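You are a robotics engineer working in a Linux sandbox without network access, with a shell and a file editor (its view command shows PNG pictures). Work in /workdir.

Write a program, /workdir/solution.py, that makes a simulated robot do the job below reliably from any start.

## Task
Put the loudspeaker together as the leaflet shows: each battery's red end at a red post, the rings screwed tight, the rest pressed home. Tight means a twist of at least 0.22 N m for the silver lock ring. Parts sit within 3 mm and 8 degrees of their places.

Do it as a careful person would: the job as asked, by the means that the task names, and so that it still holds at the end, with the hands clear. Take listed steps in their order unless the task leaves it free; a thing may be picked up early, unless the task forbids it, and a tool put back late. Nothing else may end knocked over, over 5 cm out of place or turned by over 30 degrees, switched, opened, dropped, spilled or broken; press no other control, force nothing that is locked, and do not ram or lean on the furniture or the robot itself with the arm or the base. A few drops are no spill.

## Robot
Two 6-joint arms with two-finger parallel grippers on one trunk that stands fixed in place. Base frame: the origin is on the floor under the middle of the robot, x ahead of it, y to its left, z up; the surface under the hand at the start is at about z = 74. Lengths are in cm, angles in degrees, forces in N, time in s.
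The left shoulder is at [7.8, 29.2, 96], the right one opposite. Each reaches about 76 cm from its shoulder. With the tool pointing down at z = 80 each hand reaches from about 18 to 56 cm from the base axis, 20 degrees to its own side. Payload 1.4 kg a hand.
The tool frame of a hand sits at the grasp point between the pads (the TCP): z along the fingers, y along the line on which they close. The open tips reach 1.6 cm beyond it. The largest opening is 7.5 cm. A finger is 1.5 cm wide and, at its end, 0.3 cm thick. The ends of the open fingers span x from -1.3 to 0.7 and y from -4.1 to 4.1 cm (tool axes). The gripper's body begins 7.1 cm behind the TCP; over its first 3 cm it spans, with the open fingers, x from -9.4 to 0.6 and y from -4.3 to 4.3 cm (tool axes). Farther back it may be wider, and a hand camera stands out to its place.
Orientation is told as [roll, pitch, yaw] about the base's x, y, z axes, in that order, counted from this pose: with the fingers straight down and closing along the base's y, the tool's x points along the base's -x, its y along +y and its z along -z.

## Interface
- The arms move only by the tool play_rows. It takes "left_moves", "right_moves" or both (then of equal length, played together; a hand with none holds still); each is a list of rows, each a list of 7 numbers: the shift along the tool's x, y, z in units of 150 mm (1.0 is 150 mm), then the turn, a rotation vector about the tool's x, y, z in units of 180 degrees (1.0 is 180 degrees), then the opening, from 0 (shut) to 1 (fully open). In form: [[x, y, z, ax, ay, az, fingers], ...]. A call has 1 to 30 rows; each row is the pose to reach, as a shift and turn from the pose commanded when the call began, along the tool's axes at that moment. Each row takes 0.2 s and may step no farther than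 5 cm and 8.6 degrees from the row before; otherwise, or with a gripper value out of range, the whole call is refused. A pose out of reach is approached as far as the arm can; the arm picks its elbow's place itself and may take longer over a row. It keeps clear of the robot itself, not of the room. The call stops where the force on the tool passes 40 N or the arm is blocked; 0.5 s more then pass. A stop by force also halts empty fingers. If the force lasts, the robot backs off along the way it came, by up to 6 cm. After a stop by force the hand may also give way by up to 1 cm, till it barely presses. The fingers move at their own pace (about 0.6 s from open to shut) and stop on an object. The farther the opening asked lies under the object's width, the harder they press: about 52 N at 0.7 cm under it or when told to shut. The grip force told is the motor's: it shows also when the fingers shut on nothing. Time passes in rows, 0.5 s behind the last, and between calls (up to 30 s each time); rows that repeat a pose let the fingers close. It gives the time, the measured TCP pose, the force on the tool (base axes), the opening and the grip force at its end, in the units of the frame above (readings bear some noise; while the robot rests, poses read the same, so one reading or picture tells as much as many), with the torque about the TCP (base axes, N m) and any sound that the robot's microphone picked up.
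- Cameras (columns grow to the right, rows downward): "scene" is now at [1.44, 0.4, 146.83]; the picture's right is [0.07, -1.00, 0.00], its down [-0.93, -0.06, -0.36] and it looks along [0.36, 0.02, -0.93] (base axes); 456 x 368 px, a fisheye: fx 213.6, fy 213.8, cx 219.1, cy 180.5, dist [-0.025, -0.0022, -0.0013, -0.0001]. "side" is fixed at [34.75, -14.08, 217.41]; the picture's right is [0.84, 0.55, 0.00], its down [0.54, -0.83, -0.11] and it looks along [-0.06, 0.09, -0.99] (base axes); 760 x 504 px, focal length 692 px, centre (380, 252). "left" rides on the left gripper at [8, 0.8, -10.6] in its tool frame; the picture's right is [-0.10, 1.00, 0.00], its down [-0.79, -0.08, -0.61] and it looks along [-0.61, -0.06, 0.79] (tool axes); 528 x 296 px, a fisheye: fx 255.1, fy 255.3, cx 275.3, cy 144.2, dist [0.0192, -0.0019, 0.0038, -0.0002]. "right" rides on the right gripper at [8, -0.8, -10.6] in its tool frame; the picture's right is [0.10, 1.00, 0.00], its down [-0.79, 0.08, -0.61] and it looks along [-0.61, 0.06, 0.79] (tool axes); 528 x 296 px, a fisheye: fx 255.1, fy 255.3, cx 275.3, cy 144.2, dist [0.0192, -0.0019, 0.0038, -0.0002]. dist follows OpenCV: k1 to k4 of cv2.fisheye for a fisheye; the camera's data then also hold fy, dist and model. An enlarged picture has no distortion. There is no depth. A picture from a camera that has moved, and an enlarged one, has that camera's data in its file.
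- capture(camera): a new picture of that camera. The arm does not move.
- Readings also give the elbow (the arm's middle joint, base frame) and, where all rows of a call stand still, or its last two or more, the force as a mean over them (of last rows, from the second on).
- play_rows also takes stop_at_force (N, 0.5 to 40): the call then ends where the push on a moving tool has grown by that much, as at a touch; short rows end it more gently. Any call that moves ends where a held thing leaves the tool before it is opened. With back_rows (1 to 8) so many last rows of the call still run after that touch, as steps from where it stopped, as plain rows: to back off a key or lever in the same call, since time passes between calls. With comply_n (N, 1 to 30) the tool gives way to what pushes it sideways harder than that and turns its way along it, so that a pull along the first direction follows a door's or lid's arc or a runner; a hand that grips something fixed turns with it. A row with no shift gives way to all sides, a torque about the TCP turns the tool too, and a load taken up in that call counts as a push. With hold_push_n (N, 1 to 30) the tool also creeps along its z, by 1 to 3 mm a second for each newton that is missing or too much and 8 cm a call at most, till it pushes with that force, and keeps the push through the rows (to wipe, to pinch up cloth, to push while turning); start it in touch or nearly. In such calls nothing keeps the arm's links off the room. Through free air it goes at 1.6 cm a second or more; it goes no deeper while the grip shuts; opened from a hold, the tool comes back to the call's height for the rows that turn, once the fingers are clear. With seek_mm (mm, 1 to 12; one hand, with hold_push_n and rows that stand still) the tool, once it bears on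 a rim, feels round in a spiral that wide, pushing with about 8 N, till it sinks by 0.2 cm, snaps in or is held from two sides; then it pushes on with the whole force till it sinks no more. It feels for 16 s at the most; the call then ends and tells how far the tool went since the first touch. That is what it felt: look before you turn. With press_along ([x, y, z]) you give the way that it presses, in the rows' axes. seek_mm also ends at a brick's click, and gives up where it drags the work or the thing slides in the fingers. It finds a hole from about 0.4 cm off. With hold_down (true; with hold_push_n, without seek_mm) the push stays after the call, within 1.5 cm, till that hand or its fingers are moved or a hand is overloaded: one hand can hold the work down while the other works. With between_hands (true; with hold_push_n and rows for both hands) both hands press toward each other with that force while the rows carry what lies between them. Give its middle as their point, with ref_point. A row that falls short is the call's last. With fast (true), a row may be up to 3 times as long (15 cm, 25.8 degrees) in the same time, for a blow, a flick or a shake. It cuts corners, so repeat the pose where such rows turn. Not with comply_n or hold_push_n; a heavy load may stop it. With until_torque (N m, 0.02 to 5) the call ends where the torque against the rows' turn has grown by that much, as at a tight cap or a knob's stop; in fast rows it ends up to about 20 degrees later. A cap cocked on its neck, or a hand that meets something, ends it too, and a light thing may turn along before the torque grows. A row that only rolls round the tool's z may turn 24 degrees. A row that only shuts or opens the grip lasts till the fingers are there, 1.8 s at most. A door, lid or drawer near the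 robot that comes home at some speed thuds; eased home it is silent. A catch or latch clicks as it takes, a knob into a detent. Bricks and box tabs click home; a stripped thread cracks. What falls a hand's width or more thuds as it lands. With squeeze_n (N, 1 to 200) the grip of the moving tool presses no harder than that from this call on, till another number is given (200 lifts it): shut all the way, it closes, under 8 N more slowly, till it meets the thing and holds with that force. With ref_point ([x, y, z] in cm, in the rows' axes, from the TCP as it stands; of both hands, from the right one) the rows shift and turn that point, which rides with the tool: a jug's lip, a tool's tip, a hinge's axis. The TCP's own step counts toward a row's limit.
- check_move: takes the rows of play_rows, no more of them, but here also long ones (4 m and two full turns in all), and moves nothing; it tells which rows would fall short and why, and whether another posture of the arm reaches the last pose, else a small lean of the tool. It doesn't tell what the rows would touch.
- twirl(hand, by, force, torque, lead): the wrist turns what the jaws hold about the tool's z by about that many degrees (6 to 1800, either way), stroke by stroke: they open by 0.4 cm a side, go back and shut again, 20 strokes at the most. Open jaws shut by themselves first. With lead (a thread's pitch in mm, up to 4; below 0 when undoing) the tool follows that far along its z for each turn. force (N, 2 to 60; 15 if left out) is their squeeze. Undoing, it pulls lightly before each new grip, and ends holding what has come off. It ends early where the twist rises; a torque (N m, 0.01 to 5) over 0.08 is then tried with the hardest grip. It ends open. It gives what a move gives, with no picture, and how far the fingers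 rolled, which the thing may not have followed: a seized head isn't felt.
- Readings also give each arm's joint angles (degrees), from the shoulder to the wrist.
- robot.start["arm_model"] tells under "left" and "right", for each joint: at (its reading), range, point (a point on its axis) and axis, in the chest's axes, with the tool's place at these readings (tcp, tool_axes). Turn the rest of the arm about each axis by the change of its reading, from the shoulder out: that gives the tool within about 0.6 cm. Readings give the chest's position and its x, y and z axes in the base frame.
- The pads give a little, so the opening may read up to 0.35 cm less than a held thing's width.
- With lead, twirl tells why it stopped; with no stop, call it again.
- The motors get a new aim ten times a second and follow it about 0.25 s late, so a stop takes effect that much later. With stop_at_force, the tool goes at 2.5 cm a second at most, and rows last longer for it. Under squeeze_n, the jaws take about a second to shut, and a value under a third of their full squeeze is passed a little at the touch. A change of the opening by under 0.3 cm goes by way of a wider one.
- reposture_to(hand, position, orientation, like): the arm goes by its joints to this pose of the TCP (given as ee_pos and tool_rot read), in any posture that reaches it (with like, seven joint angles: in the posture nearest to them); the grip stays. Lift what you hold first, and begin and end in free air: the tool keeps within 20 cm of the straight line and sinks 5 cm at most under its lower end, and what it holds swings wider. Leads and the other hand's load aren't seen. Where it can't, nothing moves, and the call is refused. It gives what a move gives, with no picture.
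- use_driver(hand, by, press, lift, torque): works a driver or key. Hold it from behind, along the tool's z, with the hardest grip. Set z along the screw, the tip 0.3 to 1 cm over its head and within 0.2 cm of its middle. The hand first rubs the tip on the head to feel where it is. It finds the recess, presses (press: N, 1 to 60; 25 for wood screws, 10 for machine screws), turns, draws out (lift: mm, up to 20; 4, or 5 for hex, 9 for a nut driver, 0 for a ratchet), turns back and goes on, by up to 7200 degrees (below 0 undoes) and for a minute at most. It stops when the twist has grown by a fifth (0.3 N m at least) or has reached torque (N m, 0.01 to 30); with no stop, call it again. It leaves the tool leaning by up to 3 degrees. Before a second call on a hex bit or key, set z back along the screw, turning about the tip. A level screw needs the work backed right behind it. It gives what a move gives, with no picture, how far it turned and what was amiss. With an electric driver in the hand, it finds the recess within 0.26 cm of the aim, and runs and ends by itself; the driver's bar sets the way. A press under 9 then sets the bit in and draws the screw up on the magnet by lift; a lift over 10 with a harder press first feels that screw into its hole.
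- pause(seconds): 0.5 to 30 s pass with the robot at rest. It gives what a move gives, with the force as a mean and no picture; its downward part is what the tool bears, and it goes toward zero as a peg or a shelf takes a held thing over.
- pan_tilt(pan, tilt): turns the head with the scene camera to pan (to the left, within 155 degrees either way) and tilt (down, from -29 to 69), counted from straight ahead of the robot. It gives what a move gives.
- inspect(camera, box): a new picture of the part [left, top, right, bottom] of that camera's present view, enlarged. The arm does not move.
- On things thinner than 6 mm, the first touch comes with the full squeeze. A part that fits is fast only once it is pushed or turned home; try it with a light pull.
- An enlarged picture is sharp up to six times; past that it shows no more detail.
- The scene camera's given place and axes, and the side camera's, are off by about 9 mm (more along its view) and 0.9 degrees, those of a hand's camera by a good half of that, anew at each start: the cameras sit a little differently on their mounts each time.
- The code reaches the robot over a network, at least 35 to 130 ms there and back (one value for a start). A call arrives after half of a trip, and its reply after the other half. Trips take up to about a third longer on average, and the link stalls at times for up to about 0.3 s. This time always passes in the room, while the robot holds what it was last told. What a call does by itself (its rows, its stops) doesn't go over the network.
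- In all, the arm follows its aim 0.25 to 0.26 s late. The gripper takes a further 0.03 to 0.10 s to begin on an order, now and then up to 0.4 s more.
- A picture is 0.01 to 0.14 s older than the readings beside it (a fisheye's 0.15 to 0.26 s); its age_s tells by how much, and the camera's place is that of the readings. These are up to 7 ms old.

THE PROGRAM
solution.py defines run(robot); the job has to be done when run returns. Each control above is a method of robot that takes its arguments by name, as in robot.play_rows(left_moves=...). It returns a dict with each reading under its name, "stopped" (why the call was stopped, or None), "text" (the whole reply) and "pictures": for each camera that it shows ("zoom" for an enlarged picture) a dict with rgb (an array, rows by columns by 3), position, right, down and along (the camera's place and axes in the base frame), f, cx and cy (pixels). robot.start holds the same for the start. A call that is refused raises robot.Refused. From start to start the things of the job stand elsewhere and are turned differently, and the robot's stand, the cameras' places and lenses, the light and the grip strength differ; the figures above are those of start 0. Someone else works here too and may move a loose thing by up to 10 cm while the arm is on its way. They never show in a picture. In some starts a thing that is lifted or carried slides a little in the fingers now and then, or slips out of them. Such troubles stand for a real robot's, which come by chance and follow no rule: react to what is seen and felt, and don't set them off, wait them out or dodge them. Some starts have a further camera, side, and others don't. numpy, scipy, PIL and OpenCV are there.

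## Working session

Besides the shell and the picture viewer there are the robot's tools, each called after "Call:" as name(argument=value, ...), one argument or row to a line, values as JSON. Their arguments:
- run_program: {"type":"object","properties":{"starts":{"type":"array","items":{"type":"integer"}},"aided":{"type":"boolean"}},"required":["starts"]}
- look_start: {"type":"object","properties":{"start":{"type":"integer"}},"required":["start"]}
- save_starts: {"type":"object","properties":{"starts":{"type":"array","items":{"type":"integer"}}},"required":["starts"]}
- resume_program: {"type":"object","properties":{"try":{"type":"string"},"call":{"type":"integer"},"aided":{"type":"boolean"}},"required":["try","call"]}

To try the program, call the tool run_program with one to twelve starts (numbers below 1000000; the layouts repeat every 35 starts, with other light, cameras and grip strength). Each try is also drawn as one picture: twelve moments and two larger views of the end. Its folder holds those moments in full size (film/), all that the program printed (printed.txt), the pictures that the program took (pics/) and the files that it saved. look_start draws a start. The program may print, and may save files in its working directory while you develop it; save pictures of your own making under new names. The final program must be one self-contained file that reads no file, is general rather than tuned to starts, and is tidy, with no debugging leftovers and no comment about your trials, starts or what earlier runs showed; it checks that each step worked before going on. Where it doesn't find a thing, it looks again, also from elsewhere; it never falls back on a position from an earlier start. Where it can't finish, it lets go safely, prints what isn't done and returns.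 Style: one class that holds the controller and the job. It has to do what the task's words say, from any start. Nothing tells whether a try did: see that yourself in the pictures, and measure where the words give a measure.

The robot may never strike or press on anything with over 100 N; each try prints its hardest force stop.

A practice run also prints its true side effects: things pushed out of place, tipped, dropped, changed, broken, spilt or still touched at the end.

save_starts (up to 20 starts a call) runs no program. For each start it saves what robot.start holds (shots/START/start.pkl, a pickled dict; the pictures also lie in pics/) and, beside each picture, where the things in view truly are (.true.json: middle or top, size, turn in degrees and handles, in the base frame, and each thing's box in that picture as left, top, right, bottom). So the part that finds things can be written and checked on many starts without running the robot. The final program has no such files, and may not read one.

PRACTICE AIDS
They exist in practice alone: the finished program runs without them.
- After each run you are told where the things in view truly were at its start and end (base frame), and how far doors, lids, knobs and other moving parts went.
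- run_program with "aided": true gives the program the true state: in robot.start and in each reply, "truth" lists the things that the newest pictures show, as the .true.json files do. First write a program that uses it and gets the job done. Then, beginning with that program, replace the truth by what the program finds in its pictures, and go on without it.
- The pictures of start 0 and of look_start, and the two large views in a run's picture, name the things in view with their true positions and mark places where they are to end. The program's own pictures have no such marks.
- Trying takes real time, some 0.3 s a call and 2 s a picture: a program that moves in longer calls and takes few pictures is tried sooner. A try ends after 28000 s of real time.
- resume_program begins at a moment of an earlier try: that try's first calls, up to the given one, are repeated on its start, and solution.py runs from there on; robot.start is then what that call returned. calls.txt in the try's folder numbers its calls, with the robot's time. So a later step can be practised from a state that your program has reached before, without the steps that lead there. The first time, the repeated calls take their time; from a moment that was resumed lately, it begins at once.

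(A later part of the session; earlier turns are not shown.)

```bash
cd /workdir && cat dev/desc.py | head -40; python3 dev/desc.py 021 grille 1500 | cut -c1-1500
```

```text
"""desc.py RUNPREFIX kind [maxchars]: condensed contact sequences of a kind's steps"""
import sys, re, glob
kind = sys.argv[2]; mx = int(sys.argv[3]) if len(sys.argv) > 3 else 600
for d in sorted(glob.glob(f'/workdir/runs/{sys.argv[1]}*')):
    on, out = False, []
    for l in open(d + '/log.txt'):
        if 'STEP' in l:
            if out: print(d[-11:], ' '.join(out)[:mx]); out = []
            on = f' {kind} ' in l
            continue
        if not on: continue
        l = re.sub(r'([ \[]-?)0\.', r'\1.', l)
        if m := re.search(r'bear (\d+)N (SWAY )?h (\S+) off \[(.*?)\]', l): out.append(f"{m[1]}{'W' if m[2] else 'N'}{m[3]}({m[4].replace(' ', ',')})" if '-o' in sys.argv else f"{m[1]}{'W' if m[2] else 'N'}{m[3]}")
        elif m := re.search(r'observe .*OFF \[(.*?)\] T \[(.*?)\] tilt (\d+)', l):
            v = m[1].split()
            s = f"|O {' '.join(v[:3])} r{' '.join(v[3:])}|"
            if out and out[-1].startswith('|O') and len(out) > 1 and not out[-2][0].isdigit(): out[-1] = s
            else: out.append(s)
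        elif m := re.search(r'\] pick (\w+).*place (.*)', l): out.append(f"PICK {m[1][0]} {m[2].replace('lean ','').replace('roll ','').replace('yaw ','')}")
        elif m := re.search(r'heard: (.*)', l): out.append(m[1].upper())
        elif m := re.search(r'Setback: the (.*)\.', l): out.append('<' + m[1] + '>')
        elif m := re.search(r'measure_seated.* (\[.*?\]) snapped \w+ (T.*) yaw', l): out.append(f'M{m[1]}{m[2]}')
    if out: print(d[-11:], ' '.join(out)[:mx])
021_start36 PICK l 24 0 -20 |O .34 -.07 1.44 r-.27 -.25 .19| 0N.47 2N.32 2N.28 4N.23 |O -.04 .08 .33 r-.12 -.28 .21| M[.08 -.03 .42]T [. . .17] tilt 0 SNAP M[.11 -.04 .51]T [. . .07] tilt 0
021_start36 PICK r 30 0 10 |O .16 .02 1.15 r1.52 -1.34 .68| 0N.42 2N.41 4N.38 |O .52 . .45 r.18 -1.04 -.14| |O .24 -.01 1.16 r.42 -.74 -.13| 0N.40 2N.34 4N.32 |O .19 -.08 .44 r-.03 -.61 -.19| |O .26 .04 1.07 r.13 -.45 -.11| 0N.43 2N.41 4N.37 |O .14 -.01 .46 r-.18 .01 -.16| |O .02 .07 1.41 r-.33 .49 .24| 0N.46 2N.35 2N.32 4N.32 |O -.04 . .45 r-.12 -.34 -.01| |O .07 .15 .86 r-.05 -.16 .08| 0N.38 2N.31 4N.32 |O .14 .24 .35 r.24 -.47 .09| <grille is not in its place> PICK r 30 0 50 |O .25 .09 1.36 r1.58 1. .07| 0N.73 2N.63 2N.61 1W.41 2N.36 4N.34 |O -.17 .01 .33 r.17 .29 -.18| <grille is not in its place> M[.1 .02 14.]T [-.3 .6 .27] tilt 13 0N.40 2N.21 2N.18 4N.15 7N.13 10N.07 14N-.34 14N-.59 14N-.63 <grille is not in its place> PICK r 36 0 -20 |O .25 .15 1.25 r1.59 -.12 .56| 0N.76 2N.71 1W.61 |O .13 .39 .68 r1. -.58 -.1| |O .07 .19 1.33 r.48 -.38 -.39| 0N.72 2N.64 1W.55 |O .15 .37 .68 r.84 -1.02 -.4| |O .12 .12 1.24 r-.37 -.29 -.17| 0N.70 2N.60 2N.58 1W.60 |O .18 .32 .76 r.77 -.56 -.13| |O .12 .03 1.33 r-.31 .01 -.34| 0N.83 2N.73 1W.82 |O .21 .05 .83 r.04 -.95 -.47| |O .11 .31 1. r.35 -.02 .01| 0N.69 2N.58 2N.55 1W.61 |O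 .32 .25 .69 r.36 -.7 -.36| |O -.03 .06 1.41 r-.17 .21 -.05| 0N.77 0N.74 2N.65 1W.76 |O -.04 .22 .87 r.48 -.47 -.11| <grille does not go in> 0N.79 0N.31 0N.13 0N.13 2N.15 PICK r 36 0 70 |O .36 .06 1.7 r.44 -1.1 .12| 0N.22 2N.07 2N.06 4N.06 |O .07 .1 .05 r.43 -.22 .15| M[.14 -.01 .81]T [.1 . -.03] tilt 180 M[.16 -.01 .61]T [.1 . -.03] tilt 180 M[.17 -.03 .58]T [.1
021_start39 PICK l 30 0 -29 |O .16 -.08 1.03 r-.18 -.49 -.08| 0N.19 2N.13 4N.14 |O .04 -.05 .21 r-.24 -.19 -.04| M[.12 .15 .37]T [. . .17] tilt 0 SNAP M[.1 -.08 .62]T [. . .07] tilt 0
021_start39 PICK r 30 0 21 |O .2 .02 1.13 r-.07 -.51 .12| 0N.41 2N.32 4N.34 |O .25 .05 .34 r.14 -.45 .12| <grille is not in its place> <grille cannot be gripped as it lies> <grille cannot be gripped as it lies> <grille cannot be gripped as it lies> <grille is not where it was> <grille is not where it was> <grille cannot be gripped as it lies> <grille cannot be gripped as it lies> <grille is not where it was> <grille cannot be gripped as it lies> <grille cannot be gripped as it lies> <grille cannot be gripped as it lies> <grille is not where it was>
021_start40 PICK l -6 0 60 |O .31 -.25 1.31 r-.17 -.1 .02| 0N.11 2N-.10 2N-.11 4N-.12 |O -.01 .01 .08 r.11 -.1 -.04| SNAP M[.06 -.01 .56]T [. -. .07] tilt 0
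021_start40 PICK r 6 0 -0 |O .31 .11 1.27 r.42 -.3 -.21| SNAP 0N.00 POP |O .03 -. -.03 r.12 .13 -.14| SNAP M[.07 -.13 .54]T [. . .07] tilt 0
021_start42 PICK r -36 0 150 |O .12 .25 1.21 r.38 -.92 .1| 0N.16 2N.05 2N.04 4N.03 |O .02 . .09 r-.92 -1.25 .35| M[.09 .28 4.25]T [. . .17] tilt 0 SNAP 0N.16 M[.11 -. .5]T [. . .07] tilt 0
021_start42 <grille cannot be gripped as it lies> <arm was stopped> <arm was stopped> <arm was stopped> <grille cannot be gripped as it lies> <arm was stopped> <arm was stopped> <arm was stopped> <arm was stopped> <arm was stopped> <arm was stopped> <arm was stopped> <arm was stopped> <arm was stopped>
021_start43 PICK l 24 0 -20 |O .27 -.04 1.14 r-.1 -.36 .11| 0N.26 2N.18 4N.17 |O .02 .04 .28 r-.05 -.17 .12| M[.1 .13 .47]T [-. . .17] tilt 0 SNAP M[.05 .03 .42]T [-. . .07] tilt 0
021_start43 PICK r 30 0 30 |O .28 .1 1.5 r1.17 -.67 .37| 0N.26 2N.08 2N.06 4N.07 SNAP POP M[.12 .12 .43]T [-. -. .17] tilt 0 SNAP 0N.35 M[.05 -.04 .12]T [-. -. .07] tilt 0
021_start44 PICK l 6 0 -120 |O .02 -.08 1.24 r-1.58 -.02 -.11| 0N.13 2N.09 4N.06 |O .02 -.01 .18 r-.03 -.08 .14| M[.05 .14 .2]T [.1 . .17] tilt 0 SNAP 0N.29 M[.04 .01 .24]T [. . .07] tilt 0
021_start44 PICK r 24 0 10 |O .31 .26 1.8 r.39 -.88 .48| 0N.28 2N.12 2N.11 4N.13 |O . .03 .18 r-.07 -.14 .34| M[.04 .02 .41]T [. .1 .17] tilt 0 SNAP M[.07 -.11 .31]T [. . .07] tilt 0
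021_start48 PICK l 24 0 -20 |O .22 -.17 1.21 r-.45 -1.73 -.06| 0N.32 2N.25 4N.20 |O -. -.05 .31 r-.33 -.54 -.03| M[.11 .12 .62]T [.1 .1 .17] tilt 0 SNAP M[.13 -.02 .54]T [.1 .1 .07] tilt 0
021_start48 PICK l 42 0 -20 |O .2 .04 1.29 r-.3 -1.93 .25| 0N.28 2N.24 4N.15 |O .01 -.01 .39 r-.43 -.41 -.12| M[.06 -.1 .44]T [. . .17] tilt 0 SNAP M[.11 -.01 .19]T [. .1 .07] tilt 0
021_start49 PICK l 30 0 -20 |O .21 -.16 1.43 r-1.57 -.6 -.01| 0N.23 2N.10 2N.06 4N.05 |O .01 -.02 .1 r-.27 -.17 .19| M[.08 .08 .67]T [. -. .17] tilt 0 SNAP M[.09 -.03 .45]T [. -. .07] tilt 0
021_start49 PICK r 24 0 10 |O .21 .1 1.04 r.12 -.98 -.01| 0N.22 2N.16 4N.13 |O .02 .05 .33 r-.18 -.26 -.05| M[.04 .08 .43]T [. -. .17] tilt 0 SNAP M[.06 -.08 .37]T [. -. .07] tilt 0
021_start51 PICK l 6 0 -131 |O -.11 .09 .83 r-.62 -.39 .12| 0N.19 SNAP 2N.08 M[.08 .05 .31]T [. . .07] tilt 0
021_start51 <grip on the grille missed> PICK l -30 0 -171 |O .09 -.25 1.39 r-.7 -2.3 .17| 0N.20 2N.09 2N.09 4N.05 |O .21 -.12 .26 r-.34 -1.39 .09| M[.14 .15 1.69]T [.3 -.2 .17] tilt 9 0N.34 2N.15 2N.12 4N.10 7N.08 10N.09 14N.11 M[.36 .08 10.16]T [.3 -.2 .17] tilt 10 0N.44 2N.27 2N.24 1W.35 4N.26 3W.29 7N.26 6W.26 10N.26 9W.25 14N.26 13W.25 19N.27 M[.4 .2 10.87]T [.3 -.3 .17] tilt 10 <grille does not sit right> M[.14 .35 10.14]T [.3 -.3 .17] tilt 10 0N.20 2N.12 4N.11 7N.12 10N.10 14N.11 M[.17 .29 10.05]T [.3 -.3 .17] tilt 10 0N.10 2N.01 1W-.06 4N-.09 3W-.10 7N-.08 6W-.07 10N-.09 9W-.08 14N-.05 13W-.06 19N-.05 18W-.05 M[.19 .3 8.38]T [.2 -.3 .17] tilt 10 <grille does not sit right> <grip on the grille missed> M[.18 .28 7.05]T [.2 .2 .17] tilt 8 0N.32 2N.25 4N.23 7N.27 10N.29 14N.29 M[.38 .11 7.64]T [.2 .2 .17] tilt 8 0N.29 2N.26 1W.29 4N.24 3W.25 7N.23 6W.23 10N.21 9W.20 14N.21 13W.21 19N.25 18W.26 M[.05 -.21 .68]T [.1 -. .17] tilt 0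 <grille has not snapped in> PICK r -0 0 119 |O .26 .2 1.29 r-.22 -1.12 -.66| 0N.07 2N-.05 SNAP 2N-.08 POP M[.15 .06 .9]T [.1 -. .17] tilt 0 SNAP M[.07 -.03 .44]T [.1 -. .07] tilt 0
```

```bash
cd /workdir && python3 dev/desc.py 021 baffle 1100 -o; python3 dev/desc.py 019 baffle 420 
```

```text
021_start36 PICK l 27 0 0 |O -.15 -.05 2.71 r-.49 -1.09 -.12| 0N1.28(-.13,.15) 0N.52(-.21,-.) 0N.42(-.06,.01) 2N-.06(-.04,.1) 2N-.22(.02,.08) SNAP 2N-.32(.02,-.01) M[.04 -.1 .61]T [-. . -.] tilt 0
021_start37 PICK l 27 0 -0 |O .15 -.08 3.13 r-.68 -.47 -.04| 0N2.20(-.14,-.12) 2N2.14(-.13,.04) 1W2.07(-.02,-.12) 4N.56(-.33,.35) 4N.11(-.46,.15) 4N.04(-.37,.31) |O -.14 .16 .31 r-.03 -5.73 -.37| M[.2 .33 6.48]T [-.4 .1 .3] tilt 7 0N.57(.19,.03) 2N.43(.09,.02) 2N.38(.07,.03) 4N.38(.09,.) 7N.38(.03,.04) 10N.39(.02,.) 14N.40(.02,.06) M[.24 .34 5.96]T [-.4 .1 .3] tilt 7 0N.43(.23,-.07) 2N.35(.13,-.14) 4N.30(.13,-.08) 7N.26(.09,-.08) 10N.27(.04,-.13) 14N.32(.04,-.15) <case is not recognised> M[.07 .24 2.32]T [-.1 . .4] tilt 2 0N.20(-.05,-.11) 2N.12(-.08,-.1) 4N.07(-.13,-.07) 7N.04(-.15,-.07) 10N.04(-.19,-.08) 14N.07(-.15,-.03) <case is not recognised> PICK r 36 0 -0 |O .23 .1 3.41 r.51 -.3 -.16| 0N2.19(.32,.19) 0N2.06(.35,.2) 0N2.05(.37,.18) 2N1.90(.28,.08) 2N1.64(.14,-.01) 2N1.50(.09,-.01) 2N1.47(.08,-.01) 1W1.14(.29,-.9) 2N.97(.4,-.78) 2N.97(.41,-.77) 1W1.00(.67,-.89) 4N.78(.38,-1.) 4N.73(.36,-.97) 3W.27(.98,-1.11) 4N.23(.9,-1.12) |O 1.29 -1.39 .43 r-1.5 4.03 -1.66| |O .25 .13 3.3 r1.03 .16 .22| 0N2.22(.33,.41) 2N2.02(.28,.21) 2N1.96(.19,.3) 1W1.33(.09,-1.24) 2N.82(.5,-.65) 2N.80(.49,-.64) 1W.86(.
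021_start38 PICK r 36 0 15 |O .08 .1 3.11 r1.22 -.83 .18| 0N2.13(.03,.31) 2N2.09(.,.18) 1W2.12(.28,-.07) 4N.63(-.44,-.29) 4N-.28(-.46,-.42) 4N-.32(-.52,-.32) |O -.58 -.49 .3 r.96 -3.76 -1.04| |O -.19 -.07 2.46 r1.7 -2.34 -.12| 0N2.82(-.24,.06) 2N2.22(-.9,-.27) 2N2.13(-.63,-.12) 1W4.83(.47,.44) <case is not recognised> 0N.61(-.02,.05) 0N.30(-.07,-.01) 0N.21(.1,.06) 2N-.04(-.03,-.04) 2N-.09(-.1,.02) PICK l 45 0 -0 |O .17 -.06 3.24 r-.86 -1.29 -.19| 0N2.31(.16,-.14) 2N2.28(.05,-.04) 1W2.30(-.37,-.86) |O -.62 -1.03 2.32 r-1.03 1.23 -1.08| |O .22 -.09 3.23 r.34 -1.24 .35| 0N2.43(-.01,-.12) 2N2.35(-.16,.) 1W1.64(-.52,-.27) 2N1.30(-.03,-.04) 2N1.15(.16,-.) 2N1.09(.2,-.05) 1W1.01(.29,-.06) 4N.74(.43,-.02) 4N.59(.52,-.04) 4N.58(.55,-.02) 3W.53(.56,.02) |O .88 -.05 .6 r-.05 -1.65 .59| |O .34 -.14 3.29 r-.2 -1.06 -.1| 0N2.69(.19,-.1) 2N2.63(.02,.09) 1W1.71(-.76,-.24) 2N1.17(.01,.) 2N.98(.16,.02) 2N.95(.19,-.01) 1W.81(.33,.47) 4N.56(.33,.49) 4N.53(.33,.48) 3W.54(.33,.15) |O .78 .15 .61 r.02 -1.29 .46| |O .09 -.11 3.44 r-.29 .48 -.26| 0N2.40(.27,-.33) 2N2.28(.28,-.15) 2N2.28(.24,-.28) 1W2.27(.04,-.57) |O -.0
021_start39 PICK l 27 0 1 |O -.03 .04 2.98 r.06 -.95 .03| 0N1.58(-.12,.16) 0N1.32(.,.01) 0N.99(.04,.08) 0N.84(-.02,-.05) 0N.80(.15,.01) 2N.53(.01,.19) 2N.46(.,.18) 1W.26(.1,.07) 2N.12(.,.07) SNAP 2N-.08(-.01,.02) M[.03 -.11 .47]T [. . -.] tilt 0
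021_start40 PICK r 9 0 -0 |O .31 .15 3.51 r.02 -.06 .01| 0N1.04(-.22,-.11) 0N.81(-.17,-.12) 0N.73(-.25,-.03) 2N.71(-.19,-.24) 1W.61(-.05,-.03) SNAP 4N.03(.05,-.12) M[.06 .08 .67]T [. . -.] tilt 0
021_start42 PICK r -0 0 -0 |O .4 .15 3.58 r.1 -.19 -.1| 0N.78(-.15,.05) 0N.33(-.02,-.02) 0N.25(-.01,.06) 2N.10(-.01,-.05) 2N.08(-.01,-.04) 4N.06(-.03,-.12) SNAP M[.04 .06 .46]T [. . -.] tilt 0
021_start43 PICK l 27 0 -0 |O .15 -.08 3.09 r-1.16 -.06 -.23| 0N1.33(-.07,-.05) 0N1.06(-.05,.04) 0N.96(-.06,-.01) 2N.48(-.16,.11) 2N.41(-.13,.13) 1W.50(.16,-.08) 4N.34(.06,.07) 4N.29(.06,.09) |O .32 .05 .51 r.09 -1.47 -.99| |O .18 -.06 3.13 r.17 -.68 .05| 0N2.29(.05,.01) 2N1.19(-.52,.29) 2N.43(-.34,.13) 2N.38(-.24,.13) 1W.21(-.04,-.04) 2N.02(-.12,.06) 2N-.07(-.03,.08) 4N-.12(-.13,.01) SNAP M[.09 -.03 .97]T [-. -. -.] tilt 0
021_start44 PICK l 9 0 30 |O .19 -.08 3.01 r.38 -1.11 .14| 0N2.18(.17,.03) 2N1.45(-.39,.38) 2N.67(-.07,.25) 2N.42(.,-.04) 2N.05(.04,.05) 2N-.05(-.01,-.) SNAP 2N-.09(.04,.03) M[.02 .01 1.2]T [. .1 -.] tilt 0
021_start48 PICK l 27 0 -0 |O .33 .1 3.69 r.98 .05 .24| 0N.90(-.17,.16) 0N.37(.08,.02) 0N.24(.08,.07) 0N.22(.08,.04) 2N.03(.03,.24) 2N-.04(.01,.08) SNAP 4N-.23(.09,.3) M[.05 -.09 .91]T [. . -.] tilt 0
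021_start49 PICK r 27 0 -0 |O .39 .08 3.61 r.61 -1. .11| 0N1.62(-.03,.01) 0N1.43(-.01,-.04) 0N1.40(-.04,-.) 2N.63(-.21,-.09) 2N.54(-.14,-.15) 1W.31(.03,.05) 2N.14(-.05,-.02) 2N.08(-.07,.) 4N.01(-.04,-.15) |O .06 . .08 r.15 -.39 .05| M[.1 .04 1.77]T [. . .1] tilt 0 0N.10(.07,-.12) 2N.02(.03,-.05) SNAP 4N-.10(-.03,-.1) M[.07 .01 .15]T [. . -.] tilt 0
021_start51 PICK l 9 0 -1 |O .1 -.12 3.05 r-1.01 -.83 -.1| 0N2.27(-.16,.07) 2N2.28(-.21,.04) 1W1.62(-.19,.33) 2N.78(-.1,.25) 2N.12(.1,.19) SNAP 2N-.09(.12,.14) M[.05 .03 .71]T [. . -.] tilt 0
019_start10 PICK l 27 0 0 |O .18 -.12 2.96 r-.4 -.98 -.11| 0N2.36 2N1.39 2N.72 2N.10 SNAP 2N-.02 M[.03 -.1 .62]T [. . -.] tilt 0
019_start12 PICK l 9 0 -0 |O .36 -.15 3.58 r.01 .03 -.08| 0N.99 0N.68 0N.41 0N.30 0N.15 0N.13 SNAP 2N-.14 M[.01 -.03 .54]T [. . -.] tilt 0
019_start14 PICK r 27 0 -1 <arm was stopped> PICK l 27 0 -1 |O .22 -.11 3.16 r-.58 -1.51 -.11| 0N1.33 0N1.42 2N.51 2N.41 1W.19 2N.08 2N.02 SNAP 4N-.12 M[.04 -.12 .28]T [. . -.] tilt 0
019_start15 PICK r 9 0 -0 |O .35 .17 3.36 r-.61 -.44 -.15| 0N.76 0N.32 0N.26 2N-.00 SNAP 2N-.13 M[.04 .03 .39]T [. . -.] tilt 0
019_start17 PICK r 9 0 1 |O .39 .16 3.63 r. .29 .16| 0N1.52 0N1.09 0N1.01 2N.61 2N.52 1W.16 2N.09 SNAP 4N.04 M[.02 -.03 .62]T [. .1 -.] tilt 0
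019_start18 PICK r 27 0 0 |O .35 .14 3.42 r.43 .36 .19| 0N.76 0N.43 0N.40 2N.04 2N-.01 4N-.03 |O .07 .01 .12 r.12 -.1 -.19| M[.06 .13 1.07]T [-. . .1] tilt 0 0N.31 SNAP 2N.15 M[.05 -.01 .37]T [-. . -.] tilt 0
019_start19 PICK l 27 0 0 |O .27 -.09 3.41 r.34 -.26 .49| 0N1.01 0N.80 0N.77 2N.43 2N.40 1W-.02 2N-.16 SNAP 2N-.24 M[.03 -.03 .73]T [. . -.] tilt 0
/019_start2 PICK l 27 0 1 |O .26 -.13 3.2 r-.5 -1.47 .05| 0N1.18 0N1.06 0N.96 2N.40 2N.32 4N.15 4N.13 |O .14 .11 .28 r.56 -1.91 .34| M[.03 .4 1.29]T [-.1 . .4] tilt 2 0N.77 2N.73 4N.69 7N.69 10N.65 14N.61 M[.19 .41 2.32]T [-.1 . .4] tilt 2 SNAP 0N.41 M[.08 -. .62]T [. . -.] tilt 0
/019_start3 PICK r 36 0 -1 |O .28 .08 3.25 r.69 -.14 .| 0N.88 0N.53 0N.46 2N-.06 2N-.08 SNAP 4N-.16 M[.05 .01 .93]T [. -.1 -.] tilt 0
/019_start4 PICK l 27 0 -0 |O .27 .12 3.13 r-.03 -.54 .12| 0N2.34 2N2.27 1W1.87 2N1.50 2N1.45 1W1.48 4N1.31 4N1.23 3W1.25 |O -.67 -.48 1.35 r-1.07 1.56 -1.34| |O .23 -.18 3.33 r-.59 -.1 -.21| 0N.91 0N.47 0N.17 0N.03 0N.02 SNAP 2N-.07 M[.09 -.03 .81]T [. . -.] tilt 0
/019_start6 PICK l 9 0 -1 |O .26 -.17 3.33 r-.19 -.3 .11| 0N.92 0N.59 0N.34 0N.31 2N.12 2N.10 SNAP 4N.02 M[.05 -.02 .44]T [-. -. -.] tilt 0
/019_start7 PICK r 9 0 -0 |O .3 .26 3.5 r.25 .18 -.04| 0N.82 0N.73 2N.10 SNAP 2N-.06 M[.01 -.05 .34]T [. .1 -.] tilt 0
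```

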